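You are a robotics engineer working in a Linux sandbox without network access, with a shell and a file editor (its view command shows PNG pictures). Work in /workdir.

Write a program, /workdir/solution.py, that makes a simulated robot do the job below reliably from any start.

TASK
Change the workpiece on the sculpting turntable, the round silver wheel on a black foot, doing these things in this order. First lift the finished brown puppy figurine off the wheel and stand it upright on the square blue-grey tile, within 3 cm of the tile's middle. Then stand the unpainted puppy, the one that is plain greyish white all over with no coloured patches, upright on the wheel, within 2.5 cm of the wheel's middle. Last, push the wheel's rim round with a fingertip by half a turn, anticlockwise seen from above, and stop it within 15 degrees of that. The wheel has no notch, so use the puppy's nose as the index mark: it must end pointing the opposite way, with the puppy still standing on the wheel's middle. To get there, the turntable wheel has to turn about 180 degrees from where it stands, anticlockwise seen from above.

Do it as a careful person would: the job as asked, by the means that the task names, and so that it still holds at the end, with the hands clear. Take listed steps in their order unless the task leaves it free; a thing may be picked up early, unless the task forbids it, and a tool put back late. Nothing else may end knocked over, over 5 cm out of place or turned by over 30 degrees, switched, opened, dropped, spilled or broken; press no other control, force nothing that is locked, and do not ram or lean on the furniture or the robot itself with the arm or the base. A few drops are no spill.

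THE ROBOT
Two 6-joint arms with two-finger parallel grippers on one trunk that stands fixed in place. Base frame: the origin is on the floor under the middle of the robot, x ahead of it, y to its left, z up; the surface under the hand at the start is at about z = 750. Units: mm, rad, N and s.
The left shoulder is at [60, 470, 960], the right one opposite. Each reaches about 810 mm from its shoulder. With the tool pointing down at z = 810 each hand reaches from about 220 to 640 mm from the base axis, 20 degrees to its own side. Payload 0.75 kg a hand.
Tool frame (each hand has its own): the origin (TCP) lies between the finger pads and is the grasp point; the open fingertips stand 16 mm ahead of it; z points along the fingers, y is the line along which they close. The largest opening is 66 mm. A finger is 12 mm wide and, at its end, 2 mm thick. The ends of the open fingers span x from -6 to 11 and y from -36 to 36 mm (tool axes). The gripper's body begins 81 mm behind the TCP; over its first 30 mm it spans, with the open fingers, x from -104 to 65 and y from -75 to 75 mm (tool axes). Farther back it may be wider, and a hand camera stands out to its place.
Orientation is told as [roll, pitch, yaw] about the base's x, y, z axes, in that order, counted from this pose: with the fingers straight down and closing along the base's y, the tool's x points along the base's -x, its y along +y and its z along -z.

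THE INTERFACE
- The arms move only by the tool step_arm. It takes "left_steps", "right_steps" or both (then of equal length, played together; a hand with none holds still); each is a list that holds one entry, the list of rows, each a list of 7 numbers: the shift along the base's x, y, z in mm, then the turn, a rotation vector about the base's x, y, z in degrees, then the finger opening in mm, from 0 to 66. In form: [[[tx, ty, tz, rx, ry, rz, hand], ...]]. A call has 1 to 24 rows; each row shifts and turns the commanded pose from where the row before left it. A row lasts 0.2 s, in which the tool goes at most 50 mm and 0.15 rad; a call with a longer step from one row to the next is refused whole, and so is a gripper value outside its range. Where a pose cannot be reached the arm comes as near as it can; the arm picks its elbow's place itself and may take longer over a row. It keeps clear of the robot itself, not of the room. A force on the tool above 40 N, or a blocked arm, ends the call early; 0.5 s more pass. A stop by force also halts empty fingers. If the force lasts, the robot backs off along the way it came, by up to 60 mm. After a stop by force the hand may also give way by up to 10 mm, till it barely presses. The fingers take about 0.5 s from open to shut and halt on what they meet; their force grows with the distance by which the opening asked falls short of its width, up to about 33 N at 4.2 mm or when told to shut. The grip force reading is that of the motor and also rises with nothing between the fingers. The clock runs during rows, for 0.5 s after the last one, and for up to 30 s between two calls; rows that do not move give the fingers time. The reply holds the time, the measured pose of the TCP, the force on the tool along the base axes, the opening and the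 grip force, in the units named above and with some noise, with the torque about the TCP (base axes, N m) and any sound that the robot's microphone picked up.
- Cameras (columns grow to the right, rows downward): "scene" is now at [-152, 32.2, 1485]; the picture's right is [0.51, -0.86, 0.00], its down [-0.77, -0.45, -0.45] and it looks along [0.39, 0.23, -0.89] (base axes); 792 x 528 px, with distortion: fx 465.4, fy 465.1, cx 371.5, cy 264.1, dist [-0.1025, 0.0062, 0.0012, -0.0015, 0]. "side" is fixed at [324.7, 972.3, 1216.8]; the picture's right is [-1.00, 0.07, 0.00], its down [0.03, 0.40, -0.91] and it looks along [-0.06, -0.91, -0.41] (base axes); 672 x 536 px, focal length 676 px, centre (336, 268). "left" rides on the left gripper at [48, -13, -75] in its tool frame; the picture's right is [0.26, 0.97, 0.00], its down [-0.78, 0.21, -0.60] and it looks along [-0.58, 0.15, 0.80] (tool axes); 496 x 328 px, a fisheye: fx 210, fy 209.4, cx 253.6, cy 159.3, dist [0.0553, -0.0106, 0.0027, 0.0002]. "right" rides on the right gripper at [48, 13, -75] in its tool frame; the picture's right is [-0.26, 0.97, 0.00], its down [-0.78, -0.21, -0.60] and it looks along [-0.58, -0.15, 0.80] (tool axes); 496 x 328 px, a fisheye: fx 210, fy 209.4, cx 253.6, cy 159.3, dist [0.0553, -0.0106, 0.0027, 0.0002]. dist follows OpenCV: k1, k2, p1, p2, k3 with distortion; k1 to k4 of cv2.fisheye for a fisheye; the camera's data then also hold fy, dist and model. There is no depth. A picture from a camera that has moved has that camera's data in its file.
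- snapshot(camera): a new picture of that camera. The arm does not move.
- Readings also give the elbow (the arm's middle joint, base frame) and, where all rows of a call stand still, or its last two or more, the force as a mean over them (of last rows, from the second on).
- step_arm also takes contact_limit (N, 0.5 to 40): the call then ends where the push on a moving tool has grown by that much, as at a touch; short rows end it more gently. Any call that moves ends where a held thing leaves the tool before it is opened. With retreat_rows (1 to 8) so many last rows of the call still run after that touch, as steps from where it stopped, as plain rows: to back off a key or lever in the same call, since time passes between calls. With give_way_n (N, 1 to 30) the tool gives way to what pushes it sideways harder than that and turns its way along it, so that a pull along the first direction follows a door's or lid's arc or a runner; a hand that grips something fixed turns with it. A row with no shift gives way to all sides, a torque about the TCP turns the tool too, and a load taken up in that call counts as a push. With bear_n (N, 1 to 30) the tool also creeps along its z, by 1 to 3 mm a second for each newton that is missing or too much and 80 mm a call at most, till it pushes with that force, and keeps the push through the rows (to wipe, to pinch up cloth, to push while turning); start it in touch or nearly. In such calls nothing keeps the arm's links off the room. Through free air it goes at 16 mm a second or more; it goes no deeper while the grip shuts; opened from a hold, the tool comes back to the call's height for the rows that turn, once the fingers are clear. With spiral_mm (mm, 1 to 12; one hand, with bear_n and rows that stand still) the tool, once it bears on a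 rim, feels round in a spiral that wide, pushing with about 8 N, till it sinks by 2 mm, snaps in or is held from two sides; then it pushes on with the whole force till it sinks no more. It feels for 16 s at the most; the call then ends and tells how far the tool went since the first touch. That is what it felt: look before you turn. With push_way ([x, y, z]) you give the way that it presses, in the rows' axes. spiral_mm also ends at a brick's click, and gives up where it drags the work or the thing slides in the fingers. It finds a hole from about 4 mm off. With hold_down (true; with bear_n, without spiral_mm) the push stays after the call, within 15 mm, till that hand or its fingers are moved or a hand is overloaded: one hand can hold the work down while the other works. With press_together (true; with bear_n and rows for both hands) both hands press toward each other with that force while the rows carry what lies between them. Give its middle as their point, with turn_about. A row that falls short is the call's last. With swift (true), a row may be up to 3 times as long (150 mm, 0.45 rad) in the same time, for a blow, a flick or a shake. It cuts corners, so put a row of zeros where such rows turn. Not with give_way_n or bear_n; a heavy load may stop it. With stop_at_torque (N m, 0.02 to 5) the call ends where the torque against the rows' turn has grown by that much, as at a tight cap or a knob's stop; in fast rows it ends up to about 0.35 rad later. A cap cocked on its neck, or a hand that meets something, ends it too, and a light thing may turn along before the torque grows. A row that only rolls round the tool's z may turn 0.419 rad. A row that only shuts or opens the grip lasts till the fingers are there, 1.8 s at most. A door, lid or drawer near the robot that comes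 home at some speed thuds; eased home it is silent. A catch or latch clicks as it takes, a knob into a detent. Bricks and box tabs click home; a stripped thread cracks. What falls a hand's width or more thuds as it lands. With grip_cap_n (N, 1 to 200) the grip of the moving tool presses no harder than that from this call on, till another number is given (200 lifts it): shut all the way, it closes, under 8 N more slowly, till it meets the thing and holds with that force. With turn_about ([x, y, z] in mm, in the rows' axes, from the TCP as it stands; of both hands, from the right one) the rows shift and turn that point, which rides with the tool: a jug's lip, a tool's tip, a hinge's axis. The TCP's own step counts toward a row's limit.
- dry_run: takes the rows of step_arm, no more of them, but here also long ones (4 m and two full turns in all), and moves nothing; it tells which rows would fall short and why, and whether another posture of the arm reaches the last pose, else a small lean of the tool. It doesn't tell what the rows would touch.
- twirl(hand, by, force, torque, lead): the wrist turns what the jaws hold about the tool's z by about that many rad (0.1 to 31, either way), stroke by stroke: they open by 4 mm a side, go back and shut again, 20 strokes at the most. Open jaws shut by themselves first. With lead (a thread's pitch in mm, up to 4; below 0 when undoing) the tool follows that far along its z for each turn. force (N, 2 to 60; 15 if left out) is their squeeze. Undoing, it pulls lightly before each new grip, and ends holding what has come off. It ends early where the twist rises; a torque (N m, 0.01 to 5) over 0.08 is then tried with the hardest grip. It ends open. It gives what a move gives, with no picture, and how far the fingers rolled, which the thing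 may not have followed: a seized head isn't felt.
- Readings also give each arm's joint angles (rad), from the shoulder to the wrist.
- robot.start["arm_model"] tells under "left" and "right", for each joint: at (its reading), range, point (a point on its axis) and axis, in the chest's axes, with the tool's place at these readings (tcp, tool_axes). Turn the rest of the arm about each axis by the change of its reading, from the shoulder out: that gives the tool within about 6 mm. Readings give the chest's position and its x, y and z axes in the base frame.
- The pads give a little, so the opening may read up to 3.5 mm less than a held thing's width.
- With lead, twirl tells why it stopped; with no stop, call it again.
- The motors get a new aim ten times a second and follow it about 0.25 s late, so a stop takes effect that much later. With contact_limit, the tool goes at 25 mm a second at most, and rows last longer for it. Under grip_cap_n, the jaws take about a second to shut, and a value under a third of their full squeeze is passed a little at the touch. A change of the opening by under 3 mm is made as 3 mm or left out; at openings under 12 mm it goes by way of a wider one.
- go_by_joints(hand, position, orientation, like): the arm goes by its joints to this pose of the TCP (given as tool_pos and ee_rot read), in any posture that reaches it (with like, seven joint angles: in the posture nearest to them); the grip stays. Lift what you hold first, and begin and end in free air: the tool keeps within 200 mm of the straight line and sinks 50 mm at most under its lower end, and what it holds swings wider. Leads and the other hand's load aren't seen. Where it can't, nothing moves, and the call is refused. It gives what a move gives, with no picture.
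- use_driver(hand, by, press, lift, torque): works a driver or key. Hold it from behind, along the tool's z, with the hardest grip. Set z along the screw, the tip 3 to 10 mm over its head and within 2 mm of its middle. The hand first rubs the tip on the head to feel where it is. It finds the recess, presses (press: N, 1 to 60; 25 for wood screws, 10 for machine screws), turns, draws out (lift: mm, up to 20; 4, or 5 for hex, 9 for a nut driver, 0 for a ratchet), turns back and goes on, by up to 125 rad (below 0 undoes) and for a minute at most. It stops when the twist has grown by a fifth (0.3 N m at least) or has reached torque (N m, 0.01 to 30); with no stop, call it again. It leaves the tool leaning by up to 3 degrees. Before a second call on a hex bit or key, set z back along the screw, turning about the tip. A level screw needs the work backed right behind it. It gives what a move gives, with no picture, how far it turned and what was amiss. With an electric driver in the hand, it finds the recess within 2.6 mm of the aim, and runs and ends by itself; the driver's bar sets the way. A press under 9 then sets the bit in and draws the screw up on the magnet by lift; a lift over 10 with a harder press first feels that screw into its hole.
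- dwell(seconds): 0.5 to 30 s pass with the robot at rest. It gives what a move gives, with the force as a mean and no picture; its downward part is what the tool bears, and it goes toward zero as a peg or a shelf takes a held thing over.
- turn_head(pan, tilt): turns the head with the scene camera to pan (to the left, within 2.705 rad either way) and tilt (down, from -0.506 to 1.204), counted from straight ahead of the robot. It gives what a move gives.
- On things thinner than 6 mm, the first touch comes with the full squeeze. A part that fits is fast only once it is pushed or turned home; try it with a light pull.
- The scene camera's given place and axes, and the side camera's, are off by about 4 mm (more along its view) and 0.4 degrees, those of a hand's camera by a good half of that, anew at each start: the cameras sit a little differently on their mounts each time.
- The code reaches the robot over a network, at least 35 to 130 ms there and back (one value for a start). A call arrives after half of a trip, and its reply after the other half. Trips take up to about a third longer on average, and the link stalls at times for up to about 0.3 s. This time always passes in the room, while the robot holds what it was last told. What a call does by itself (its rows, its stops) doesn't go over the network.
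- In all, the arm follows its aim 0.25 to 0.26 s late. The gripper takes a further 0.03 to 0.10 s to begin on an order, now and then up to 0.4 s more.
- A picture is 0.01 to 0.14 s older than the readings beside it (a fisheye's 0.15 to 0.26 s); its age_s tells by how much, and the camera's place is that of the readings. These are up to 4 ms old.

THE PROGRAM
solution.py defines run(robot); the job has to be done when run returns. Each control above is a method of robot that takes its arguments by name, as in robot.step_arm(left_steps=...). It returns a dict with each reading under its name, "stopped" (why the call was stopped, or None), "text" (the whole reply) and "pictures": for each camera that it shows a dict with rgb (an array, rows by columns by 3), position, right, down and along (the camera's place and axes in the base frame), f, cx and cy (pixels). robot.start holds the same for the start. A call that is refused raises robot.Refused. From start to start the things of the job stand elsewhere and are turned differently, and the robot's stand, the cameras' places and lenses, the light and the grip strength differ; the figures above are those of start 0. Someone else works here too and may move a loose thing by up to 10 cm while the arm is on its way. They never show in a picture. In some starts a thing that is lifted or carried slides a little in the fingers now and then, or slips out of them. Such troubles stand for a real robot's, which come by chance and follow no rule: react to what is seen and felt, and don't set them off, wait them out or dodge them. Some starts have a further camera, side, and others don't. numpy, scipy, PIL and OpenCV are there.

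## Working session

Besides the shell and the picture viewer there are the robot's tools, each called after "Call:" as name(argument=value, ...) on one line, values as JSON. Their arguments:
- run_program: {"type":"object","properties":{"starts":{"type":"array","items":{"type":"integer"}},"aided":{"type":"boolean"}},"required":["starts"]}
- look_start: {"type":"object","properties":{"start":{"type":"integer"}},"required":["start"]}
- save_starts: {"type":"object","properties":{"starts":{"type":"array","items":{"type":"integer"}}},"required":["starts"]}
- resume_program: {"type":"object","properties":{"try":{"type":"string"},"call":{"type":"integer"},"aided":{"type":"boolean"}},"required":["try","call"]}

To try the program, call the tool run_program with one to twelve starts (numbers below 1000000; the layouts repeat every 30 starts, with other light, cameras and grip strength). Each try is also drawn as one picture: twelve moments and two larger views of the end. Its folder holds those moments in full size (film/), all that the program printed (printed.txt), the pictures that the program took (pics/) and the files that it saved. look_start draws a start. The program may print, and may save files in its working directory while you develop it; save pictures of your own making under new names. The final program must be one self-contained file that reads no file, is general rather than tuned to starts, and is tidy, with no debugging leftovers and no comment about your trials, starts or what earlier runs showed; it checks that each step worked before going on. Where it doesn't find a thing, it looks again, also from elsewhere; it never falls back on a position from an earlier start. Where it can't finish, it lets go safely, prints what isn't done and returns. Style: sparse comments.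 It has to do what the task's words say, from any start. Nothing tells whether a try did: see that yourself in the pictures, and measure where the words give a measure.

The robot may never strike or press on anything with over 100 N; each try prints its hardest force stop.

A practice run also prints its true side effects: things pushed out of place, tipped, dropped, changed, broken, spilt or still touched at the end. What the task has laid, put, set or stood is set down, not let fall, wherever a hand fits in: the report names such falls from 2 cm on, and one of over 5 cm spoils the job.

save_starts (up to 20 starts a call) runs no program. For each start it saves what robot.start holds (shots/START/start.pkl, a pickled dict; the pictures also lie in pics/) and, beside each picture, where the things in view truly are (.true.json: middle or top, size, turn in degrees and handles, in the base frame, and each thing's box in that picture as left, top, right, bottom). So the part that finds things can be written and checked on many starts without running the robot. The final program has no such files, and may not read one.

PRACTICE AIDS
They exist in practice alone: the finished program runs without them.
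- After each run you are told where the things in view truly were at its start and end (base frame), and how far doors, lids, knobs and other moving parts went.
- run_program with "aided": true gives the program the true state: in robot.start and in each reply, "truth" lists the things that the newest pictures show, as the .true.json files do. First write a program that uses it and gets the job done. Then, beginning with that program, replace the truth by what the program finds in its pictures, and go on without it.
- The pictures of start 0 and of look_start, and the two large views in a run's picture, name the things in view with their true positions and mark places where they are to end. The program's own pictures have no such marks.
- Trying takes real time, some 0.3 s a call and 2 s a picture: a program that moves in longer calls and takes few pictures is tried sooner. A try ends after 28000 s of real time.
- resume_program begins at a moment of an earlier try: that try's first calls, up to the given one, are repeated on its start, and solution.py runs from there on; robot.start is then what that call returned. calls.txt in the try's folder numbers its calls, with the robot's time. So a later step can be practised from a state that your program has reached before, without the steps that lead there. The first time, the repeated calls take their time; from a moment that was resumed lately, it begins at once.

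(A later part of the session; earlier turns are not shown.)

```bash
cd /workdir/runs; for s in 41 43; do echo "=== $s"; cat 016_start$s/debug.txt | grep -v "^\[[0-9]*\] track 12" | cut -c1-230; done
```

```text
=== 41
[4] survey m 0.88..0.88(29) cpu 5 wheel err [0.5 1.  0. ] tile err [1. 0. 0.] spin 0.0 turned 0.0 
      b true [368.0, 50.0, 817.0] tilt 0 err [ 1.3  0.8 -0.4] dh 0.2 mytilt 0.0 
      u true [389.0, -74.0, 776.0] tilt 0 err [ 2.  -0.4 -0.4] dh 1.7 mytilt 0.0
[4] plan left [368.8  47.8 826.9] yaw -89 lean 0 54
[21] cal left 7 [-0.5 -0.2 -0.4  0.6  2.3  1.5] [ 51.3 -10.5 -78.5] miss 0.8 wheel err [-1.5  1.3  0. ] tile err [1. 0. 0.] spin 0.0 turned 0.0
[24] track 25 b m 0.87 true [368.0, 50.0, 817.0] tilt 0 err [-1.9  1.3 -0.4] dh 0.5 mytilt 0.0
[24] plan left [365.6  48.3 826.9] yaw -89 lean 0 54
[27] track 8 b m 0.90 true [368.0, 50.0, 817.0] tilt 0 err [-2.1  1.6 -0.4] dh 0.1 mytilt 0.0
[29] track 8 b m 0.86 true [368.0, 50.0, 817.0] tilt 0 err [-2.3  1.5 -0.4] dh 0.3 mytilt 0.0
[30] picked head [ 2.6  1.  -0.8] open 24.7 true [366.0, 50.0, 817.0] tilt 0 err [-0.3  1.5 -0.4] dh -1.7 mytilt 0.0 spin 0.1
[33] hold b m 0.88 open 24.8 chg [ 0.2 -0.4 -1.7  0.   0.9 -2. ] head [ 2.6  0.6 -2.5] true [369.0, 47.0, 859.0] tilt 1 err [-2.4  1.2 -0.2] dh 0.3 mytilt 0.6
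[37] DROP b at [322.7 237.3 868.1] [327.0, 232.0, 776.0] 0
[37]   ! carry Setback dropped
[37] >>> Looking again: dropped
[41] survey m 0.86..0.86(20) cpu 12 wheel err [0.5 1.  0. ] tile err [1. 0. 0.] spin -0.3 turned 0.0 
      b true [327.0, 232.0, 776.0] tilt 0 err [ 1.1  1.2 -0.4] dh 0.7 mytilt 0.0 
      u true [389.0, -74.0, 776.0] tilt 0 err [ 2.  -0.3 -0.4] dh 1.1 mytilt 0.0
[41] plan left [329.7 230.6 785.9] yaw -49 lean 0 54
[45] track 25 b m 0.91 true [327.0, 232.0, 776.0] tilt 0 err [-2.9  1.8 -0.4] dh 0.4 mytilt 0.0
[45] plan left [325.6 231.1 785.9] yaw -49 lean 0 54
[47] track 8 b m 0.88 true [327.0, 232.0, 776.0] tilt 0 err [-2.5  1.9 -0.4] dh 0.5 mytilt 0.0
[49] track 8 b m 0.86 true [327.0, 232.0, 776.0] tilt 0 err [-2.5  1.8 -0.4] dh 0.3 mytilt 0.0
[50] picked head [ 2.6  1.2 -0.6] open 24.8 true [327.0, 232.0, 776.0] tilt 0 err [-2.5  1.8 -0.4] dh -2.7 mytilt 0.0 spin -0.3
[53] hold b m 0.92 open 24.7 chg [-0.6 -0.4 -2.  -0.4 -0.1 -3.5] head [ 2.   0.7 -2.5] true [336.0, 224.0, 858.0] tilt 4 err [-3.6  1.9  0.7] dh 0.6 mytilt 3.8
[57] hold b m 0.92 open 24.7 chg [ 0.1  0.  -0.2  0.  -0.4  0.4] head [ 2.2  0.7 -2.7] true [306.0, 341.0, 852.0] tilt 0 err [-4.6  1.9 -0.2] dh -0.3 mytilt 0.6
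[57] goal True wheel err [0.5 1.  0. ] tile err [-3.  2.  0.] spin -0.3 turned 0.0
[57] over [299.2 341.7 790.2] yaw -32 lean 0
[60] hold b m 0.90 open 24.7 chg [ 0.4  0.1 -0.3  0.   0.7 -0.7] head [ 2.4  0.8 -3. ] true [302.0, 341.0, 802.0] tilt 0 err [-4.3  1.9  0.8] dh 0.7 mytilt 0.7
[70] touch [-0.4 -0.2] z [11.8 10.1  7.8  5.   3.8  1.4  0.4  0.3  0.2 -0.1] Fz [ 5.4 10.2 13.7 19.8 24.6] spin -0.3
[75] set true [303.0, 342.0, 782.0] tilt 0 err [-5.   2.  -0.4] dh 1.0 mytilt 0.0 spin -0.3
[79] survey m 0.81..0.81(20) cpu 20 wheel err [0.5 1.  0. ] tile err [1. 0. 0.] spin -0.3 turned 0.0 
      b true [303.0, 342.0, 782.0] tilt 0 err [ 0.4  1.7 -0.4] dh -0.1 mytilt 0.0 
      u true [389.0, -74.0, 776.0] tilt 0 err [ 1.9 -0.4 -0.4] dh 1.9 mytilt 0.0
[79] plan right [391.5 -71.2 786.7] yaw 69 lean 15 54
[99] cal right 7 [ 0.3 -0.6  0.6 -0.1 -1.1 -0.9] [ 46.1  13.  -71.2] miss 1.7 wheel err [1.1 0.9 0. ] tile err [1. 0. 0.] spin -0.3 turned 0.0
[104] track 25 u m 0.69 true [389.0, -74.0, 776.0] tilt 0 err [ 0.4 -0.8 -0.4] dh -2.1 mytilt 0.0
[104] plan right [390.2 -71.7 786.7] yaw 65 lean 15 54
[107] track 8 u m 0.67 true [389.0, -74.0, 776.0] tilt 0 err [ 0.5 -0.2 -0.4] dh -2.5 mytilt 0.0
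[109] track 8 u m 0.67 true [389.0, -74.0, 776.0] tilt 0 err [ 0.1 -0.5 -0.4] dh -0.6 mytilt 0.0
[115] picked head [ 2.6 -0.6 -2.2] open 24.7 true [388.0, -74.0, 776.0] tilt 0 err [ 1.1 -0.5 -0.4] dh -3.6 mytilt 0.0 spin -0.3
[118] hold u m 0.67 open 24.7 chg [-0.5 -0.1  0.3 -1.7 -1.  -4. ] head [ 2.3 -0.8 -2. ] true [393.0, -68.0, 858.0] tilt 1 err [ 0.5  0.2 -0.9] dh 0.7 mytilt 2.5
[122] DROP u at [379.6 -12.2 872.2] [446.0, -42.0, 765.0] 92
[122]   ! carry Setback dropped
[122] >>> Looking again: dropped
[130] new [[324.0, 356.0, 770.0], [356.0, 44.0, 811.0], [420.0, -44.0, 770.0]]
[130] examine u [324. 356. 770.] 50 False true [446.0, -42.0, 765.0] tilt 92 err [-56.9 -32.5  10.6] dh 140.4 mytilt 0.0
[138] examine u [356.  44. 811.] 50 False true [446.0, -42.0, 765.0] tilt 92 err [-56.9 -32.5  10.6] dh 140.4 mytilt 0.0
[147] examine u [420. -44. 770.] 50 True true [446.0, -42.0, 765.0] tilt 92 err [0.9 0.3 0.2] dh -162.8 mytilt 93.9
[147] survey  cpu 116 wheel err [0.5 1.  0. ] tile err [1. 0. 0.] spin 0.9 turned 0.0 
      b true [303.0, 342.0, 782.0] tilt 0 err [ 0.4  1.7 -0.4] dh 0.0 mytilt 0.0 
      u true [446.0, -42.0, 765.0] tilt 92 err [0.9 0.3 0.2] dh -162.8 mytilt 93.9
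[147] plan right [454.8 -39.4 767.8] yaw -163 lean -10 54
[150] track 25 u m 0.73 true [446.0, -42.0, 765.0] tilt 92 err [0.1 2.3 0.2] dh -168.1 mytilt 93.9
[150] plan right [454.  -37.5 767.8] yaw -163 lean -10 54
[154] track 8 u m 0.55 true [446.0, -42.0, 765.0] tilt 92 err [-0.8  1.9  0.2] dh -165.0 mytilt 93.9
[160] track 8 u m 0.48 true [446.0, -42.0, 765.0] tilt 92 err [-0.7  2.1  0.2] dh 148.1 mytilt 93.9
[166] picked head [-20.5  -0.8   2. ] open 24.8 true [440.0, -31.0, 765.0] tilt 93 err [ 5.3 -8.9  0.2] dh 144.1 mytilt 93.9 spin -0.9
[170] hold u m 0.63 open 24.7 chg [ 2.7  1.1  1.   5.4 -0.3 -1. ] head [-17.9   0.5   2.9] true [426.0, -31.0, 865.0] tilt 90 err [-0.8  1.6 -1.7] dh -97.8 mytilt 90.3
[176] hold u m 0.45 open 24.5 chg [ 0.5  0.7 -0.9 -0.   0.3  0.7] head [-17.4   1.2   2.1] true [371.0, 51.0, 860.0] tilt 20 err [1.1 0.6 1.4] dh -0.3 mytilt 20.2
[176] over [367.4  48.8 810.2] yaw 21 lean 63
[178] hold u m 0.68 open 24.5 chg [-0.9 -0.9  1.1  4.5 -1.3  0.4] head [-18.3   0.4   3. ] true [371.0, 52.0, 835.0] tilt 20 err [ 2.6 -0.4  1. ] dh -5.7 mytilt 19.0
[188] touch [-1.1 -1.4] z [17.3 11.6  7.6  6.9  6.6  6.6  6.6  6.6  6.6  6.5] Fz [ 8.2  9.9  9.9 10.2 11.9] spin -21.7
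[193] set true [362.0, 48.0, 817.0] tilt 0 err [ 8.5  3.  -0.4] dh -10.0 mytilt 0.0 spin -23.6
[197] survey m 0.78..0.79(20) cpu 123 wheel err [1. 1. 0.] tile err [1. 0. 0.] spin -23.6 turned 0.0 
      b true [303.0, 342.0, 782.0] tilt 0 err [ 0.5  1.7 -0.4] dh 0.7 mytilt 0.0 
      u true [362.0, 48.0, 817.0] tilt 0 err [ 1.6  0.9 -0.4] dh 0.6 mytilt 0.0
[200] goal True wheel err [-1.3  1.2  0.1] tile err [1. 0. 0.] spin -23.6 turned 0.0
[200] track 25 u m 0.53 true [362.0, 48.0, 817.0] tilt 0 err [-1.5  1.4 -0.3] dh 3.4 mytilt 0.0
[212] touch [0.5 1.1] z [11.2  9.3  5.4  5.1  2.4  2.3  2.3  2.2] Fz [ 5.5  4.6  8.5  7.8 10.7] spin -23.9
[215] stroke 59.1 spin 33.6 F [3.1, -0.4, 15.3]
[218] goal True wheel err [-1.3  1.1  0.2] tile err [1. 0. 0.] spin 33.6 turned 61.8
[218] track 25 u m 0.72 true [370.0, 49.0, 817.0] tilt 0 err [-1.3  1.4 -0.2] dh 2.1 mytilt 0.0
[230] touch [-0.8  1. ] z [11.8  9.4  6.2  4.8  2.2  2.2  2.2  2.2] Fz [5.2 5.2 7.9 9.5 9.2] spin 33.3
[233] stroke 60.8 spin 93.6 F [2.7, -1.3, 15.3]
[236] goal True wheel err [-1.4  2.2  0.3] tile err [1. 0. 0.] spin 93.6 turned 119.2
[236] track 25 u m 0.71 true [374.0, 56.0, 817.0] tilt 0 err [-2.3  2.3 -0.1] dh 0.6 mytilt 0.0
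[248] touch [-0.5  0.8] z [12.6 10.3  8.7  5.7  3.5  2.1  2.1  2.   2. ] Fz [4.4 5.3 7.7 9.4 9. ] spin 93.1
[251] stroke 63.0 spin 153.3 F [3.9, -2.1, 15.3]
[254] goal True wheel err [-1.4  1.9 -0.1] tile err [1. 0. 0.] spin 153.3 turned 180.0
[254] track 25 u m 0.65 true [369.0, 63.0, 817.0] tilt 0 err [-2.9  1.9 -0.5] dh -1.0 mytilt 0.0
[257] survey m 0.79..0.79(20) cpu 127 wheel err [1. 2. 0.] tile err [1. 0. 0.] spin 153.3 turned 177.2 
      b true [303.0, 342.0, 782.0] tilt 0 err [ 0.4  1.8 -0.4] dh 0.7 mytilt 0.0 
      u true [369.0, 63.0, 817.0] tilt 0 err [ 1.2  1.2 -0.4] dh 0.8 mytilt 0.0
[257] >>> Done.
[257] cpu 127
=== 43
[4] survey m 0.89..0.89(29) cpu 5 wheel err [3.5 2.5 0. ] tile err [2. 2. 0.] spin 0.0 turned 0.0 
      b true [368.0, -100.0, 817.0] tilt 0 err [ 4.4  3.3 -0.4] dh -0.2 mytilt 0.0 
      u true [413.0, -302.0, 776.0] tilt 0 err [ 4.4  2.8 -0.4] dh -0.5 mytilt 0.0
[4] plan right [371.9 -93.5 827.7] yaw 89 lean 15 54
[21] cal right 7 [-0.1 -0.3  0.2  0.8 -1.3  2.5] [ 47.1  14.3 -73.2] miss 1.1 wheel err [3.4 2.7 0. ] tile err [2. 2. 0.] spin 0.0 turned 0.0
[24] track 25 b m 0.85 true [368.0, -100.0, 817.0] tilt 0 err [ 3.   2.5 -0.4] dh -0.8 mytilt 0.0
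[24] plan right [370.5 -94.3 827.7] yaw 89 lean 15 54
[27] track 8 b m 0.81 true [368.0, -100.0, 817.0] tilt 0 err [ 2.5  2.7 -0.4] dh -0.5 mytilt 0.0
[30] track 8 b m 0.82 true [368.0, -100.0, 817.0] tilt 0 err [ 2.5  2.8 -0.4] dh -0.1 mytilt 0.0
[31] picked head [ 3.1 -0.6 -1.6] open 25.0 true [368.0, -99.0, 817.0] tilt 0 err [ 2.5  1.8 -0.4] dh -0.1 mytilt 0.0 spin -0.5
[34] hold b m 0.93 open 25.0 chg [ 1.5 -0.2 -0.3  0.1  0.1  0.1] head [ 4.6 -0.8 -2. ] true [372.0, -95.0, 857.0] tilt 3 err [2.2 2.5 0.6] dh -0.0 mytilt 2.9
[38] DROP b at [312.7 -18.8 872.7] [267.0, -38.0, 765.0] 87
[38]   ! carry Setback dropped
[38] >>> Looking again: dropped
[47] new [[264.0, -12.0, 770.0], [360.0, -96.0, 811.0]]
[55] examine b [264. -12. 770.] 50 True true [267.0, -38.0, 765.0] tilt 87 err [1.3 1.9 0.6] dh -82.9 mytilt 86.9
[55] survey  cpu 48 wheel err [3.5 2.5 0. ] tile err [0. 2. 0.] spin -0.5 turned 0.0 
      b true [267.0, -38.0, 765.0] tilt 87 err [1.3 1.9 0.6] dh -82.9 mytilt 86.9 
      u true [413.0, -302.0, 776.0] tilt 0 err [ 4.4  2.8 -0.4] dh -0.5 mytilt 0.0
[55] plan left [268.5 -49.7 770.7] yaw -89 lean 10 54
[74] cal left 7 [ 0.1 -0.4  0.7 -1.1 -0.8 -0.8] [ 47.6 -11.8 -71.8] miss 0.7 wheel err [3.8 2.3 0. ] tile err [0. 2. 0.] spin -0.5 turned 0.0
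[79] track 25 b m 0.81 true [267.0, -38.0, 765.0] tilt 87 err [2.3 1.4 0.6] dh -82.4 mytilt 86.9
[79] plan left [269.7 -50.2 770.7] yaw -88 lean 10 54
[84] track 8 b m 0.79 true [267.0, -38.0, 765.0] tilt 87 err [2.3 1.7 0.6] dh -82.3 mytilt 86.9
[90] track 8 b m 0.80 true [267.0, -38.0, 765.0] tilt 87 err [2.3 1.3 0.6] dh -82.4 mytilt 86.9
[96] picked head [24.6 -1.4 -0. ] open 27.2 true [265.0, -38.0, 765.0] tilt 87 err [4.3 1.3 0.6] dh -78.4 mytilt 86.9 spin -1.1
[99] hold b m 0.22 open 27.0 chg [0. 0. 0. 0. 0. 0.] head [24.6 -1.4 -0. ] true [267.0, -41.0, 863.0] tilt 86 err [-2.8  1.7  0.4] dh -78.3 mytilt 86.3
[103] hold b m 0.19 open 27.0 chg [0. 0. 0. 0. 0. 0.] head [24.6 -1.4 -0. ] true [370.0, -106.0, 872.0] tilt 20 err [5.  7.7 0.5] dh -1.3 mytilt 20.1
[103] over [367.4 -97.4 804. ] yaw 161 lean -57
[106] hold b m 0.10 open 27.0 chg [0. 0. 0. 0. 0. 0.] head [24.6 -1.4 -0. ] true [373.0, -107.0, 836.0] tilt 20 err [5.1 7.8 0.1] dh -1.2 mytilt 19.9
[118] touch [-0.4  3.3] z [11.9 11.6 10.1 10.1  5.1  5.1  5.   5.   4.3  4.2  3.9  3.8] Fz [ 6.7  7.9  9.8 11.  10.5] spin 3.0
[123] set true [365.0, -104.0, 817.0] tilt 0 err [ 8.8  6.3 -0.4] dh 4.0 mytilt 0.0 spin 3.6
[130] survey m 0.83..0.83(20) cpu 55 wheel err [3.5 2.5 0. ] tile err [2. 2. 0.] spin 3.6 turned 0.0 
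      b true [365.0, -104.0, 817.0] tilt 0 err [ 3.9  3.5 -0.4] dh -1.3 mytilt 0.0 
      u true [413.0, -302.0, 776.0] tilt 0 err [ 4.3  2.6 -0.4] dh -0.8 mytilt 0.0
[130] plan right [371.6 -98.8 827.7] yaw 39 lean 15 54
[133] track 25 b m 0.92 true [365.0, -104.0, 817.0] tilt 0 err [ 2.7  2.9 -0.4] dh -0.1 mytilt 0.0
[133] plan right [370.4 -99.4 827.7] yaw 40 lean 15 54
[137] track 8 b m 0.87 true [365.0, -104.0, 817.0] tilt 0 err [ 2.6  2.6 -0.4] dh -0.1 mytilt 0.0
[140] track 8 b m 0.83 true [365.0, -104.0, 817.0] tilt 0 err [ 2.8  3.1 -0.4] dh -0.5 mytilt 0.0
[141] picked head [ 3.1 -0.3 -1. ] open 25.2 true [365.0, -104.0, 817.0] tilt 0 err [ 2.8  3.1 -0.4] dh -0.5 mytilt 0.0 spin 3.4
[144] hold b m 0.81 open 25.2 chg [ 1.8  0.1 -0.3  0.4  0.1 -0.1] head [ 4.9 -0.1 -1.3] true [369.0, -99.0, 857.0] tilt 2 err [ 3.1  2.4 -0.7] dh -0.7 mytilt 2.5
[147] hold b m 0.88 open 25.2 chg [ 0.1 -0.  -0.1 -0.1 -0.   0.1] head [ 4.9 -0.2 -1.4] true [256.0, 58.0, 849.0] tilt 1 err [1.6 3.1 0.7] dh -0.9 mytilt 0.2
[147] goal True wheel err [3.5 2.5 0. ] tile err [4. 0. 0.] spin 3.3 turned 0.0
[147] over [257.7  62.6 792.9] yaw 120 lean 15
[150] hold b m 0.89 open 25.2 chg [ 0.2 -0.  -0.1  0.6  0.1  0.5] head [ 5.1 -0.1 -1.5] true [259.0, 55.0, 802.0] tilt 1 err [1.  2.5 0.9] dh -1.6 mytilt 0.6
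[158] touch [-0.7  0.9] z [11.9  9.3  5.2  3.9  1.7  0.9  0.9  0.9] Fz [4.2 3.4 5.1 4.6 7.1] spin 3.3
[163] set true [258.0, 55.0, 782.0] tilt 0 err [ 2.   3.  -0.4] dh -1.0 mytilt 0.0 spin 3.3
[167] survey m 0.87..0.87(20) cpu 59 wheel err [3.5 2.5 0. ] tile err [0. 2. 0.] spin 3.3 turned 0.0 
      b true [258.0, 55.0, 782.0] tilt 0 err [ 3.1  3.6 -0.4] dh 1.2 mytilt 0.0 
      u true [413.0, -302.0, 776.0] tilt 0 err [ 4.2  2.5 -0.4] dh -1.2 mytilt 0.0
[167] plan right [ 420.2 -298.6  786.2] yaw 6 lean 5 54
[171] track 25 u m 0.71 true [413.0, -302.0, 776.0] tilt 0 err [ 3.6  1.7 -0.4] dh 0.0 mytilt 0.0
[171] plan right [ 419.6 -299.4  786.2] yaw 8 lean 5 54
[175] track 8 u m 0.73 true [413.0, -302.0, 776.0] tilt 0 err [ 3.3  1.9 -0.4] dh 0.2 mytilt 0.0
[178] track 8 u m 0.80 true [413.0, -302.0, 776.0] tilt 0 err [ 2.6  2.3 -0.4] dh 1.1 mytilt 0.0
[179] picked head [ 3.9  0.8 -1.3] open 24.8 true [413.0, -304.0, 776.0] tilt 0 err [ 2.6  4.3 -0.4] dh 1.1 mytilt 0.0 spin 3.3
[182] hold u m 0.40 open 24.8 chg [-1.4 -1.3 -1.   0.5  0.7  0.8] head [ 2.4 -0.5 -2.3] true [425.0, -299.0, 859.0] tilt 3 err [ 3.6  2.1 -0.6] dh -1.1 mytilt 2.3
[186] DROP u at [ 409.1 -217.4  873.7] [511.0, -254.0, 771.0] 69
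[186]   ! carry Setback dropped
[186] >>> Looking again: dropped
[194] new [[256.0, 52.0, 770.0], [308.0, -84.0, 770.0], [360.0, -96.0, 811.0], [536.0, -252.0, 770.0]]
[194] examine u [256.  52. 770.] 50 False true [511.0, -254.0, 771.0] tilt 69 err [-95.4 -45.7   4.6] dh -43.9 mytilt 0.0
[202] examine u [308. -84. 770.] 50 False true [511.0, -254.0, 771.0] tilt 69 err [-95.4 -45.7   4.6] dh -43.9 mytilt 0.0
[204] examine u [360. -96. 811.] 50 False true [511.0, -254.0, 771.0] tilt 69 err [-95.4 -45.7   4.6] dh -43.9 mytilt 0.0
[207] examine u [ 536. -252.  770.] 50 False true [511.0, -254.0, 771.0] tilt 69 err [-95.4 -45.7   4.6] dh -43.9 mytilt 0.0
[207] examine u [265.  80. 770.] 85 False true [511.0, -254.0, 771.0] tilt 69 err [-95.4 -45.7   4.6] dh -43.9 mytilt 0.0
[211] examine u [265. 240. 770.] 85 False true [511.0, -254.0, 771.0] tilt 69 err [-95.4 -45.7   4.6] dh -43.9 mytilt 0.0
[214] examine u [265. 400. 770.] 85 False true [511.0, -254.0, 771.0] tilt 69 err [-95.4 -45.7   4.6] dh -43.9 mytilt 0.0
[223] examine u [265. -80. 770.] 85 False true [511.0, -254.0, 771.0] tilt 69 err [-95.4 -45.7   4.6] dh -43.9 mytilt 0.0
[230] examine u [ 265. -240.  770.] 85 False true [511.0, -254.0, 771.0] tilt 69 err [-95.4 -45.7   4.6] dh -43.9 mytilt 0.0
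[233] examine u [ 265. -400.  770.] 85 False true [511.0, -254.0, 771.0] tilt 69 err [-95.4 -45.7   4.6] dh -43.9 mytilt 0.0
[242] examine u [430.  80. 770.] 85 False true [511.0, -254.0, 771.0] tilt 69 err [-95.4 -45.7   4.6] dh -43.9 mytilt 0.0
[249] examine u [430. 240. 770.] 85 False true [511.0, -254.0, 771.0] tilt 69 err [-95.4 -45.7   4.6] dh -43.9 mytilt 0.0
[251] examine u [430. 400. 770.] 85 False true [511.0, -254.0, 771.0] tilt 69 err [-95.4 -45.7   4.6] dh -43.9 mytilt 0.0
[258] examine u [430. -80. 770.] 85 False true [511.0, -254.0, 771.0] tilt 69 err [-95.4 -45.7   4.6] dh -43.9 mytilt 0.0
[260] examine u [ 430. -240.  770.] 85 False true [511.0, -254.0, 771.0] tilt 69 err [-95.4 -45.7   4.6] dh -43.9 mytilt 0.0
[262] examine u [ 430. -400.  770.] 85 False true [511.0, -254.0, 771.0] tilt 69 err [-95.4 -45.7   4.6] dh -43.9 mytilt 0.0
[262]   ! survey Unfinished the unpainted puppy is nowhere to be seen
[263] >>> Stopped, as the unpainted puppy is nowhere to be seen. Not done: stand the unpainted puppy on the wheel; push the wheel round by half a turn.
[263] cpu 299
```

```bash
cd /workdir/runs; for s in 49 48; do echo "=== $s"; cat 016_start$s/debug.txt | grep -v "^\[[0-9]*\] track 12\|^      [bu] true\|  ! \|examine.*False\|goal True" | cut -c1-200 | sed 's/ (the readings are from.*//' | awk 'NR>9' | head -120; done
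```

```text
=== 49
[45] DROP b at [357.1  28.2 856.7] [332.0, 185.0, 765.0] 85
[45] >>> Looking again: dropped
[53] new [[324.0, 196.0, 770.0], [352.0, -52.0, 811.0]]
[61] examine b [324. 196. 770.] 50 True true [332.0, 185.0, 765.0] tilt 85 err [-7.3  2.7  0.5] dh 82.5 mytilt 87.1
[61] survey  cpu 38 wheel err [-5.5  2.   0. ] tile err [-7.  4.  0.] spin -0.4 turned 0.0 
[61] plan left [335.  194.5 771.7] yaw 33 lean 20 54
[65] track 25 b m 0.74 true [332.0, 185.0, 765.0] tilt 85 err [-8.2  2.4  0.5] dh 81.7 mytilt 87.2
[65] plan left [334.3 194.  771.7] yaw 32 lean 20 54
[67] track 8 b m 0.67 true [332.0, 185.0, 765.0] tilt 85 err [-8.5  2.   0.5] dh 81.6 mytilt 87.2
[73] track 8 b m 0.64 true [332.0, 185.0, 765.0] tilt 85 err [-8.7  1.7  0.5] dh 81.7 mytilt 87.2
[74]    STOP stopped in row 3 (left hand): the force on the tool passed its limit at 40 N
[74] >>> Looking again: stopped in row 3 (left hand): the force on the tool passed its limit at 40 N
[82] new [[324.0, 196.0, 770.0], [572.0, 340.0, 770.0], [484.0, -24.0, 770.0], [496.0, 368.0, 770.0]]
[90] examine b [324. 196. 770.] 50 True true [332.0, 185.0, 765.0] tilt 85 err [-7.1  2.8  0.5] dh 82.4 mytilt 87.1
[90] survey  cpu 70 wheel err [-5.5  2.   0. ] tile err [-8.  3.  0.] spin -0.4 turned 0.0 
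[90] plan left [335.3 194.6 771.7] yaw 33 lean 20 54
[94] track 25 b m 0.74 true [332.0, 185.0, 765.0] tilt 85 err [-8.1  2.1  0.5] dh 81.4 mytilt 87.1
[94] plan left [334.4 193.6 771.7] yaw 32 lean 20 54
[96] track 8 b m 0.60 true [332.0, 185.0, 765.0] tilt 85 err [-8.5  2.1  0.5] dh 81.5 mytilt 87.1
[102] track 8 b m 0.60 true [332.0, 185.0, 765.0] tilt 85 err [-8.8  1.8  0.5] dh 81.4 mytilt 87.1
[104]    STOP stopped in row 3 (left hand): the force on the tool passed its limit at 40 N
[104] >>> Looking again: stopped in row 3 (left hand): the force on the tool passed its limit at 40 N
[112] new [[324.0, 196.0, 770.0], [352.0, -52.0, 811.0], [524.0, 440.0, 770.0], [296.0, 68.0, 770.0]]
[120] examine b [324. 196. 770.] 50 True true [332.0, 185.0, 765.0] tilt 85 err [-7.4  2.5  0.5] dh 82.7 mytilt 87.1
[120] survey  cpu 102 wheel err [-5.5  2.   0. ] tile err [-6.  3.  0.] spin -0.4 turned 0.0 
[120] plan left [334.9 194.4 771.7] yaw 33 lean 20 54
[124] track 25 b m 0.73 true [332.0, 185.0, 765.0] tilt 85 err [-8.1  2.6  0.5] dh 81.4 mytilt 87.2
[124] plan left [334.4 194.2 771.7] yaw 32 lean 20 54
[127] track 8 b m 0.68 true [332.0, 185.0, 765.0] tilt 85 err [-8.6  2.3  0.5] dh 81.6 mytilt 87.2
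[133] track 8 b m 0.62 true [332.0, 185.0, 765.0] tilt 85 err [-8.9  1.8  0.5] dh 81.4 mytilt 87.2
[135]    STOP stopped in row 2 (left hand): the force on the tool passed its limit at 48 N
[135] >>> Looking again: stopped in row 2 (left hand): the force on the tool passed its limit at 48 N
[143] new [[324.0, 196.0, 770.0], [484.0, -92.0, 770.0], [356.0, -52.0, 811.0], [600.0, -128.0, 770.0]]
[150] examine b [324. 196. 770.] 50 True true [332.0, 185.0, 765.0] tilt 85 err [-7.6  2.7  0.5] dh 82.6 mytilt 87.1
[150] survey  cpu 135 wheel err [-5.5  2.   0. ] tile err [-6.  4.  0.] spin -0.4 turned 0.0 
[150] plan left [334.7 194.5 771.7] yaw 33 lean 20 54
[154] track 25 b m 0.72 true [332.0, 185.0, 765.0] tilt 85 err [-7.8  2.2  0.5] dh 81.4 mytilt 87.1
[154] plan left [334.7 193.7 771.7] yaw 32 lean 20 54
[157] track 8 b m 0.69 true [332.0, 185.0, 765.0] tilt 85 err [-8.6  2.   0.5] dh 81.5 mytilt 87.1
[163] track 8 b m 0.62 true [332.0, 185.0, 765.0] tilt 85 err [-9.   1.6  0.5] dh 81.2 mytilt 87.1
[166]    STOP stopped in row 3 (left hand): the force on the tool passed its limit at 41 N
[166] >>> Looking again: stopped in row 3 (left hand): the force on the tool passed its limit at 41 N
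[174] new [[572.0, 332.0, 770.0], [324.0, 196.0, 770.0], [496.0, 368.0, 770.0], [484.0, -20.0, 770.0]]
[183] examine b [324. 196. 770.] 50 True true [332.0, 185.0, 765.0] tilt 85 err [-7.1  2.4  0.5] dh 82.7 mytilt 87.2
[183] survey  cpu 176 wheel err [-5.5  2.   0. ] tile err [-7.  3.  0.] spin -0.4 turned 0.0 
[183] plan left [335.2 194.2 771.7] yaw 33 lean 20 54
[187] track 25 b m 0.71 true [332.0, 185.0, 765.0] tilt 85 err [-8.   2.   0.5] dh 81.6 mytilt 87.2
[187] plan left [334.4 193.5 771.7] yaw 32 lean 20 54
[189] track 8 b m 0.68 true [332.0, 185.0, 765.0] tilt 85 err [-8.6  2.   0.5] dh 81.6 mytilt 87.2
[195] track 8 b m 0.60 true [332.0, 185.0, 765.0] tilt 85 err [-8.8  1.8  0.5] dh 81.5 mytilt 87.2
[199]    STOP stopped in row 2 (left hand): the force on the tool passed its limit at 46 N
[199] >>> Looking again: stopped in row 2 (left hand): the force on the tool passed its limit at 46 N
[207] new [[288.0, 80.0, 770.0], [324.0, 196.0, 770.0], [352.0, -56.0, 811.0], [388.0, 48.0, 770.0]]
[216] examine b [324. 196. 770.] 50 True true [332.0, 185.0, 765.0] tilt 85 err [-7.3  2.5  0.5] dh 82.3 mytilt 87.1
[216] survey  cpu 215 wheel err [-5.5  2.   0. ] tile err [-6.  3.  0.] spin -0.4 turned 0.0 
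[216] plan left [335.1 194.3 771.7] yaw 33 lean 20 54
[220] track 25 b m 0.71 true [332.0, 185.0, 765.0] tilt 85 err [-8.1  2.3  0.5] dh 81.4 mytilt 87.1
[220] plan left [334.3 193.8 771.7] yaw 32 lean 20 54
[226] track 8 b m 0.58 true [332.0, 185.0, 765.0] tilt 85 err [-8.4  2.6  0.5] dh 80.8 mytilt 87.2
[232] track 8 b m 0.63 true [332.0, 185.0, 765.0] tilt 85 err [-8.8  2.   0.5] dh 81.5 mytilt 87.2
[238] picked head [25.2  0.4 -0.4] open 29.4 true [334.0, 188.0, 766.0] tilt 85 err [-10.8  -1.   -0.5] dh 102.5 mytilt 87.2 spin -0.4
[241] hold b m 0.24 open 26.2 chg [0. 0. 0. 0. 0. 0.] head [25.2  0.4 -0.4] true [328.0, 190.0, 860.0] tilt 88 err [-11.1   0.   -1.3] dh 94.6 mytilt 86.4
[246] hold b m 0.77 open 26.2 chg [-4.3  1.6  2.2 -0.9 -1.  12.7] head [20.8  3.8  1.9] true [370.0, -50.0, 863.0] tilt 20 err [-5.8 -0.1 -0.1] dh 2.5 mytilt 19.0
[246] over [354.5 -48.6 809.2] yaw -175 lean -52
[248] hold b m 0.75 open 26.2 chg [-0.  -0.1 -0.1  0.3 -0.5  0.1] head [20.8  3.7  1.9] true [372.0, -50.0, 836.0] tilt 16 err [-5.7  0.6  0.3] dh 0.9 mytilt 15.4
[259] touch [-1.   1.6] z [11.6 10.2  9.4  7.3  5.   4.9  4.7  4.7  4.6  4.4  4.4] Fz [ 6.3  7.   8.  10.5 12.3] spin -3.7
[264] set true [365.0, -50.0, 817.0] tilt 0 err [-0.5  2.  -0.4] dh -16.0 mytilt 0.0 spin -5.4
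[270] survey m 0.84..0.84(20) cpu 221 wheel err [-5.5  3.5  0. ] tile err [-6.  3.  0.] spin -5.4 turned 0.0 
[270] plan left [364.6 -48.  827.7] yaw -42 lean 15 54
[273] track 25 b m 0.90 true [365.0, -50.0, 817.0] tilt 0 err [-5.6  1.2 -0.4] dh -0.2 mytilt 0.0
[273] plan left [362.  -50.6 827.7] yaw -44 lean 15 54
[276] track 8 b m 0.88 true [365.0, -50.0, 817.0] tilt 0 err [-6.   1.2 -0.4] dh 0.0 mytilt 0.0
[282] track 8 b m 0.83 true [365.0, -50.0, 817.0] tilt 0 err [-6.   1.4 -0.4] dh -0.2 mytilt 0.0
[288] picked head [4.2 0.8 1.4] open 25.9 true [365.0, -51.0, 817.0] tilt 0 err [-6.   2.4 -0.4] dh -1.2 mytilt 0.0 spin -5.3
[290] hold b m 0.85 open 25.9 chg [ 0.  -0.3  0.4 -0.8 -0.6 -0.8] head [4.2 0.4 1.8] true [369.0, -56.0, 846.0] tilt 2 err [-5.8  1.6 -0.2] dh -0.1 mytilt 2.9
[293] hold b m 0.92 open 25.9 chg [-0.1  0.   0.2 -0.1  0.1  0.1] head [4.1 0.4 1.9] true [356.0, 117.0, 847.0] tilt 1 err [-6.8  2.  -1.7] dh -0.0 mytilt 0.2
[293] over [349.  112.7 795.8] yaw -75 lean 15
[298] hold b m 0.78 open 25.9 chg [-0.  -0.1 -0.2  0.1 -0.3  0. ] head [4.2 0.3 1.7] true [355.0, 112.0, 805.0] tilt 1 err [-7.2  2.3 -1.4] dh -0.2 mytilt 0.2
[309] touch [ 1.7 -1.4] z [20.3 12.  10.   8.1  7.   4.6  3.1 -0.3 -0.8 -0.8 -0.9] Fz [6.1 4.8 5.4 6.9 7.4] spin -5.3
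[314] set true [353.0, 116.0, 782.0] tilt 0 err [-5.   0.  -0.4] dh 1.0 mytilt 0.0 spin -5.3
[318] survey m 0.88..0.89(19) cpu 227 wheel err [-5.5  3.5  0. ] tile err [-6.  3.  0.] spin -5.3 turned 0.0 
[318] plan right [ 377.6 -256.4  786.2] yaw 27 lean 5 54
[337] cal right 7 [ 1.   0.  -0.2 -2.2  1.   1.2] [ 44.7  10.2 -72.7] miss 0.9 wheel err [-4.5  0.4  0. ] tile err [-6.  3.  0.] spin -5.3 turned 0.0
[341] track 25 u m 0.61 true [378.0, -262.0, 776.0] tilt 0 err [-3.8 -0.5 -0.4] dh 0.5 mytilt 0.0
[341] plan right [ 376.6 -260.4  786.2] yaw 31 lean 5 54
[346] track 8 u m 0.68 true [378.0, -262.0, 776.0] tilt 0 err [-3.8 -0.3 -0.4] dh 0.8 mytilt 0.0
[350] track 8 u m 0.75 true [378.0, -262.0, 776.0] tilt 0 err [-3.7 -0.6 -0.4] dh 0.4 mytilt 0.0
[351] picked head [ 3.1  0.4 -1.6] open 25.0 true [378.0, -263.0, 776.0] tilt 0 err [-3.7  0.4 -0.4] dh -0.6 mytilt 0.0 spin -5.3
[354] hold u m 0.62 open 25.0 chg [-1.  -0.6 -2.2 -0.2 -2.   0.9] head [ 2.4 -0.3 -3.8] true [387.0, -257.0, 858.0] tilt 4 err [-4.8 -0.5  1. ] dh -0.6 mytilt 5.2
[358] DROP u at [ 372.1 -175.7  869.6] [401.0, -198.0, 765.0] 96
[358] >>> Looking again: dropped
[366] new [[380.0, 128.0, 770.0], [356.0, -52.0, 811.0], [384.0, -184.0, 770.0], [284.0, 160.0, 770.0]]
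[388] examine u [ 384. -184.  770.] 50 True true [401.0, -198.0, 765.0] tilt 96 err [-5.  -0.3  0.2] dh -106.6 mytilt 93.8
[388] survey  cpu 334 wheel err [-5.5  3.5  0. ] tile err [-6.  3.  0.] spin -5.3 turned 0.0 
[388] plan right [ 389.  -202.5  767.8] yaw 31 lean -10 54
[391] track 25 u m 0.74 true [401.0, -198.0, 765.0] tilt 96 err [-4.4 -0.5  0.2] dh -106.8 mytilt 93.8
[391] plan right [ 389.5 -202.7  767.8] yaw 30 lean -10 54
[394] track 8 u m 0.67 true [401.0, -198.0, 765.0] tilt 96 err [-4.2 -0.4  0.2] dh -103.6 mytilt 93.8
[400] track 8 u m 0.60 true [401.0, -198.0, 765.0] tilt 96 err [-4.5 -0.9  0.2] dh -104.3 mytilt 93.8
[402] picked head [-20.1  -0.3   0.5] open 30.4 true [399.0, -196.0, 765.0] tilt 96 err [-2.5 -2.9  0.2] dh -93.3 mytilt 93.8 spin -5.3
[405] hold u m 0.24 open 30.4 chg [0. 0. 0. 0. 0. 0.] head [-20.1  -0.3   0.5] true [402.0, -196.0, 862.0] tilt 95 err [-7.9  0.9 -0.2] dh -90.9 mytilt 93.1
[410] hold u m 0.34 open 30.4 chg [ 2.3  1.7 -3.7  0.8 12.9  4.4] head [-17.9   0.7  -1.2] true [371.0, -44.0, 867.0] tilt 25 err [-9.8 -4.1 -2.1] dh -1.6 mytilt 33.0
[410] over [366.7 -42.8 810. ] yaw 88 lean 76
[413] hold u m 0.53 open 30.4 chg [ -5.2  -5.4   3.9  -6.2 -21.    3.6] head [-22.6  -5.3  -0.5] true [372.0, -40.0, 840.0] tilt 11 err [-4.8  2.6  1.7] dh 5.2 mytilt 3.9
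[435] touch [-3.4 -4.3] z [ 7.3  7.5  7.5  7.9  9.6 10.6 11.7 12.1 12.6 12.1 12.5 13.  13.  10.4  8.   7.   6.9  6.8  6.8  6.8  6.7  6.7] Fz [ 6.8 10.4 12.6 13.2 13.6] spin 6.6
[440] set true [381.0, -19.0, 806.0] tilt 92 err [-16.5 -27.5  10.6] dh 0.0 mytilt 0.0 spin 10.0
[449] new [[380.0, 128.0, 770.0], [356.0, -32.0, 811.0], [284.0, 100.0, 770.0], [484.0, -20.0, 770.0]]
[458] examine u [356. -32. 811.] 50 True true [381.0, -19.0, 806.0] tilt 92 err [-6.3 -0.3  0.2] dh 161.9 mytilt 94.0
[458] survey  cpu 412 wheel err [-5.5  3.5  0. ] tile err [-6.  3.  0.] spin 10.0 turned 0.0 
[458] plan left [371.1 -31.5 812.7] yaw -106 lean 20 54
[465] track 25 u m 0.68 true [381.0, -19.0, 806.0] tilt 92 err [-7.2  0.4  0.2] dh 145.4 mytilt 94.0
[465] plan left [370.3 -30.8 812.7] yaw -105 lean 20 54
[469] track 8 u m 0.56 true [381.0, -19.0, 806.0] tilt 92 err [-7.1  0.8  0.2] dh 153.9 mytilt 94.0
[471] track 8 u m 0.56 true [381.0, -19.0, 806.0] tilt 92 err [-6.7  0.8  0.2] dh 165.8 mytilt 94.0
[475] picked head [24.8 -0.8 -2.7] open 24.6 true [381.0, -21.0, 806.0] tilt 92 err [-6.7  2.8  0.2] dh 168.8 mytilt 94.0 spin -2.8
[478] hold u m 0.74 open 24.6 chg [-4.3  2.   1.7  0.4  2.2  0.8] head [20.4  1.4 -1.3] true [383.0, -22.0, 860.0] tilt 92 err [-6.3  1.9  0.4] dh 158.7 mytilt 91.3
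[483] hold u m 0.52 open 24.6 chg [ 1.  -0.8 -1.4 -0.2 -0.6  1.5] head [21.4  0.8 -2.5] true [371.0, -46.0, 863.0] tilt 20 err [-5.9  1.7  2.3] dh 0.1 mytilt 20.0
[483] over [358.8 -46.3 807. ] yaw 177 lean -52
[485] hold u m 0.56 open 24.6 chg [-1.3  0.2  0.4 -2.  -3.8  1.9] head [20.2  1.2 -1.6] true [371.0, -47.0, 835.0] tilt 20 err [-7.3  1.6  1.2] dh -2.4 mytilt 23.8
[494] touch [-2.5  2.5] z [9.6 6.9 5.4 5.2 5.2 5.1 5.1 5.  5. ] Fz [6.2 7.2 7.6 7.7 7.8] spin -8.5
=== 48
[40] DROP b at [429.6  81.1 852.1] [398.0, 156.0, 765.0] 92
[40] >>> Looking again: dropped
[48] new [[388.0, 136.0, 770.0], [416.0, 40.0, 811.0]]
[56] examine b [388. 136. 770.] 50 True true [398.0, 156.0, 765.0] tilt 92 err [3.7 4.4 0.2] dh -179.2 mytilt 93.9
[56] survey  cpu 54 wheel err [10.5 -0.5  0. ] tile err [8. 0. 0.] spin 1.2 turned 0.0 
[56] plan left [407.5 166.2 767.8] yaw -134 lean -10 54
[61] track 25 b m 0.70 true [398.0, 156.0, 765.0] tilt 92 err [3.8 4.9 0.2] dh 131.3 mytilt 93.9
[61] plan left [407.7 167.1 769.3] yaw -133 lean 0 54
[67] track 8 b m 0.78 true [398.0, 156.0, 765.0] tilt 92 err [3.4 3.9 0.2] dh -166.4 mytilt 93.9
[73] track 8 b m 0.64 true [398.0, 156.0, 765.0] tilt 92 err [3.5 4.6 0.2] dh 174.9 mytilt 93.9
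[78] picked head [-19.   -0.    5.6] open 24.8 true [395.0, 155.0, 765.0] tilt 92 err [6.5 5.6 0.2] dh 176.9 mytilt 93.9 spin 4.4
[81] hold b m 0.80 open 24.6 chg [ 2.4 -0.3  0.6  0.4 -1.9  1.8] head [-16.6  -0.6   6. ] true [377.0, 152.0, 863.0] tilt 91 err [ 1.5  2.9 -2.1] dh -94.3 mytilt 90.2
[87] hold b m 0.52 open 24.6 chg [ 1.7 -0.2 -2.3  2.5  2.1  0.5] head [-14.9  -0.8   4. ] true [426.0, 45.0, 860.0] tilt 21 err [4.3 5.1 0.8] dh -1.6 mytilt 22.1
[87] over [428.1  49.8 812.2] yaw -1 lean 74
[89] hold b m 0.64 open 24.6 chg [-0.6  0.1  2.5 -5.3 -7.7 -1.7] head [-15.5  -0.5   5.4] true [428.0, 44.0, 835.0] tilt 19 err [7.4 5.1 0.2] dh 4.0 mytilt 12.6
[111] touch [-0.9 -0.6] z [ 4.4  4.6  9.5  9.7  9.7  9.9 10.3 10.1 10.1 10.  10.   9.4  8.4  6.7  5.1  4.6  4.4  4.3  4.2  4.   3.9  3.6] Fz [ 7.4  8.3  8.8 10.7 11.7] spin -5.4
[116] set true [446.0, 43.0, 806.0] tilt 92 err [-15.5   6.5  10.6] dh 7.0 mytilt 0.0 spin -2.7
[124] new [[456.0, 56.0, 811.0], [384.0, -20.0, 770.0], [556.0, 468.0, 770.0], [432.0, 264.0, 770.0]]
[131] examine b [456.  56. 811.] 50 True true [446.0, 43.0, 806.0] tilt 92 err [4.6 4.9 0.2] dh -170.0 mytilt 93.8
[131] survey  cpu 101 wheel err [ 9.5 -2.   0. ] tile err [10. -2.  0.] spin -2.7 turned 0.0 
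[131] plan left [442.1  48.8 810.3] yaw -6 lean 0 54
[134] track 25 b m 0.84 true [446.0, 43.0, 806.0] tilt 92 err [4.5 4.7 0.2] dh -177.6 mytilt 93.8
[134] plan left [442.   48.6 810.3] yaw -5 lean 0 54
[140] track 8 b m 0.84 true [446.0, 43.0, 806.0] tilt 92 err [5.  4.7 0.2] dh 174.8 mytilt 93.8
[144] track 8 b m 0.70 true [446.0, 43.0, 806.0] tilt 92 err [5.8 5.3 0.2] dh -175.4 mytilt 93.8
[145] picked head [-20.6   0.6   3.8] open 24.4 true [443.0, 43.0, 806.0] tilt 91 err [8.8 5.3 0.2] dh -175.4 mytilt 93.8 spin 4.7
[148] hold b m 0.75 open 24.4 chg [ 3.9  0.2  0.   0.5 -5.5  0.7] head [-16.6   0.7   3. ] true [444.0, 39.0, 867.0] tilt 90 err [4.5 5.6 0.1] dh -25.0 mytilt 87.9
[152] hold b m 0.73 open 24.4 chg [ 0.5  0.1 -1.5  0.5  3.2  0.3] head [-16.2   0.8   2. ] true [422.0, 34.0, 860.0] tilt 22 err [4.2 5.1 1.2] dh -0.0 mytilt 23.3
[152] over [426.5  38.  811.2] yaw 1 lean 72
[154] hold b m 0.61 open 24.4 chg [ 0.2 -0.2  0.1 -0.2 -1.6  0. ] head [-16.    0.6   1.8] true [425.0, 35.0, 834.0] tilt 19 err [4.3 5.7 0.2] dh 0.4 mytilt 18.8
[166] touch [-0.8  2.9] z [12.3 10.   9.8  9.9  6.5  4.9  4.6  4.5  4.5  4.4  4.3  4.3] Fz [ 7.9  9.3  9.  12.3 11.6] spin -1.6
[171] set true [416.0, 31.0, 817.0] tilt 0 err [11.5  8.  -0.4] dh -2.0 mytilt 0.0 spin 0.2
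[176] survey m 0.86..0.86(19) cpu 107 wheel err [ 9.5 -0.5  0. ] tile err [10. -2.  0.] spin 0.2 turned 0.0 
[176] plan left [426.   25.5 827.7] yaw -87 lean 15 54
[180] track 25 b m 0.91 true [416.0, 31.0, 817.0] tilt 0 err [ 4.7  3.5 -0.4] dh 0.3 mytilt 0.0
[180] plan left [420.3  31.3 827.7] yaw -87 lean 15 54
[183] track 8 b m 0.86 true [416.0, 31.0, 817.0] tilt 0 err [ 4.5  3.6 -0.4] dh -0.4 mytilt 0.0
[186] track 8 b m 0.89 true [416.0, 31.0, 817.0] tilt 0 err [ 4.5  3.6 -0.4] dh 0.7 mytilt 0.0
[187] picked head [ 2.8  1.  -3.2] open 24.6 true [415.0, 31.0, 817.0] tilt 2 err [ 5.5  3.6 -0.4] dh 3.7 mytilt 0.0 spin -1.9
[190] hold b m 0.93 open 24.6 chg [ 1.9 -0.8 -0.5  3.1  0.3  2.5] head [ 4.6  0.6 -3.7] true [419.0, 25.0, 860.0] tilt 2 err [4.7 4.4 0.2] dh 0.3 mytilt 1.7
[193] hold b m 0.78 open 24.6 chg [ 0.4  0.2 -0.8  0.1 -0.9  0.8] head [ 5.2  0.7 -4.6] true [499.0, 238.0, 849.0] tilt 1 err [1.5 6.  0.9] dh -0.5 mytilt 0.6
[193] over [495.7 247.6 789.7] yaw -12 lean 14
[199] hold b m 0.73 open 24.6 chg [-0.4  0.1  1.  -1.5  2.2 -3.4] head [ 4.4  0.7 -3.5] true [488.0, 245.0, 799.0] tilt 2 err [ 1.9  5.6 -0.3] dh 2.6 mytilt 2.6
[219] touch [-0.4 -1.3] z [11.1  8.3 10.4  9.7  9.8 10.  10.1 10.1 10.1 10.3  9.9  9.7  7.5  6.5  6.1  2.7  0.8  0.6  0.5  0.1] Fz [ 3.   6.   6.7  9.4 12.5] spin -1.8
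[224] set true [487.0, 245.0, 782.0] tilt 0 err [ 3.   5.  -0.4] dh 3.0 mytilt 0.0 spin -1.8
[228] survey m 0.82..0.82(19) cpu 113 wheel err [ 9.5 -0.5  0. ] tile err [8. 0. 0.] spin -1.8 turned 0.0 
[228] plan right [ 322.7 -115.   787. ] yaw 42 lean 20 54
[247] cal right 7 [-1.5 -0.6  0.1  4.5 -1.   0.1] [ 48.5  14.9 -71.3] miss 0.9 wheel err [7.2 2.3 0. ] tile err [8. 0. 0.] spin -1.8 turned 0.0
[252] track 25 u m 0.79 true [313.0, -114.0, 776.0] tilt 0 err [ 6.  -0.2 -0.4] dh -1.9 mytilt 0.0
[252] plan right [ 321.  -111.8  787. ] yaw 42 lean 20 54
[255] track 8 u m 0.81 true [313.0, -114.0, 776.0] tilt 0 err [ 6.4  0.1 -0.4] dh -2.0 mytilt 0.0
[261] track 8 u m 0.71 true [313.0, -114.0, 776.0] tilt 0 err [ 6.3 -0.3 -0.4] dh -0.9 mytilt 0.0
[266] picked head [ 2.5  0.3 -3.2] open 24.5 true [315.0, -116.0, 776.0] tilt 0 err [ 4.3  1.7 -0.4] dh -1.9 mytilt 0.0 spin -1.8
[269] hold u m 0.68 open 24.5 chg [-0.3 -0.9  0.7 -1.9 -0.4 -3.3] head [ 2.3 -0.7 -2.5] true [318.0, -108.0, 860.0] tilt 3 err [ 5.3  0.9 -0.9] dh 1.2 mytilt 3.6
[273] DROP u at [374.6 -31.3 875.1] [318.0, -40.0, 765.0] 87
[273] >>> Looking again: dropped
[282] new [[488.0, 248.0, 770.0], [388.0, -20.0, 770.0], [416.0, 40.0, 811.0], [308.0, -124.0, 770.0]]
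[321] examine u [265. -80. 770.] 85 True true [318.0, -40.0, 765.0] tilt 87 err [ 6.5 -1.3  0.6] dh -83.4 mytilt 87.0
[321] survey  cpu 249 wheel err [ 9.5 -0.5  0. ] tile err [8. 0. 0.] spin -1.9 turned 0.0 
[321] plan right [336.2 -37.4 771.7] yaw 18 lean 20 54
[325] track 25 u m 0.62 true [318.0, -40.0, 765.0] tilt 87 err [5.6 0.3 0.6] dh -83.7 mytilt 87.0
[325] plan right [335.3 -35.7 771.7] yaw 18 lean 20 54
[328] track 8 u m 0.57 true [318.0, -40.0, 765.0] tilt 87 err [ 5.4 -0.1  0.6] dh -81.7 mytilt 87.0
[330] track 8 u m 0.40 true [318.0, -40.0, 765.0] tilt 87 err [5.9 0.3 0.6] dh -81.8 mytilt 87.0
[335] picked head [25.   0.5 -2.6] open 27.7 true [315.0, -42.0, 765.0] tilt 86 err [8.9 2.3 0.6] dh -83.8 mytilt 87.0 spin -1.9
[338] hold u m 0.55 open 27.6 chg [-0.2  1.6  0.6  3.6  2.1 -2.8] head [24.7  1.9 -2.3] true [315.0, -33.0, 862.0] tilt 88 err [ 6.4  0.9 -0.9] dh -81.1 mytilt 85.7
[346] hold u m 0.60 open 27.6 chg [-0.3  0.2  0.5 -0.4 -0.7 -0.8] head [24.5  1.9 -1.8] true [424.0, 39.0, 869.0] tilt 16 err [ 7.1  1.9 -1.7] dh -0.7 mytilt 13.7
[346] over [418.5  41.8 805.1] yaw -171 lean -52
[351] hold u m 0.58 open 27.4 chg [-0.1 -0.   0.   0.  -0.1  0.1] head [24.4  1.9 -1.7] true [422.0, 39.0, 836.0] tilt 16 err [ 6.6  2.  -0.9] dh -0.1 mytilt 14.2
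[360] touch [-0.4 -2.7] z [12.6  9.5  9.1  6.4  4.5  3.3  3.3  2.9  2.9] Fz [5.5 7.4 6.5 7.6 8.7] spin 3.2
[365] set true [415.0, 45.0, 817.0] tilt 0 err [12.5 -4.5 -0.4] dh 3.0 mytilt 0.0 spin 3.9
[371] survey m 0.83..0.83(20) cpu 254 wheel err [ 9.5 -0.5  0. ] tile err [10. -2.  0.] spin 3.9 turned 0.0 
[375] track 25 u m 0.67 true [415.0, 45.0, 817.0] tilt 0 err [ 3.8  3.9 -0.5] dh -0.2 mytilt 0.0
[386] touch [-0.2  0.8] z [11.6  9.7  6.4  5.4  3.   3.   3.   2.7] Fz [6.3 5.  6.  6.9 9.5] spin 3.4
[389] stroke 60.1 spin 64.0 F [4.8, -2.9, 12.0]
[392] track 25 u m 0.67 true [413.0, 40.0, 817.0] tilt 0 err [ 4.1  3.9 -0.6] dh -1.9 mytilt 0.0
[402] touch [-2.3  0.6] z [10.4  7.7  4.2  3.4  3.   3.   3. ] Fz [4.  4.7 5.4 8.  8.9] spin 63.9
[405] stroke 60.6 spin 123.3 F [3.6, -2.5, 13.0]
[410] track 25 u m 0.66 true [416.0, 36.0, 817.0] tilt 0 err [ 5.3  3.5 -0.2] dh -0.3 mytilt 0.0
[421] touch [-1.2  2. ] z [11.5  8.8  7.2  5.3  2.8  2.5  2.4  2.7] Fz [ 2.7  4.5  6.   8.6 10.2] spin 122.0
[424] stroke 60.5 spin 183.3 F [5.3, -4.8, 11.9]
[429] track 25 u m 0.68 true [421.0, 36.0, 817.0] tilt 0 err [ 4.9  4.  -0.2] dh 1.4 mytilt 0.0
[432] survey m 0.81..0.83(20) cpu 258 wheel err [ 9.5 -1.   0. ] tile err [10. -2.  0.] spin 183.3 turned 181.4 
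[432] >>> Done.
[432] cpu 258
```

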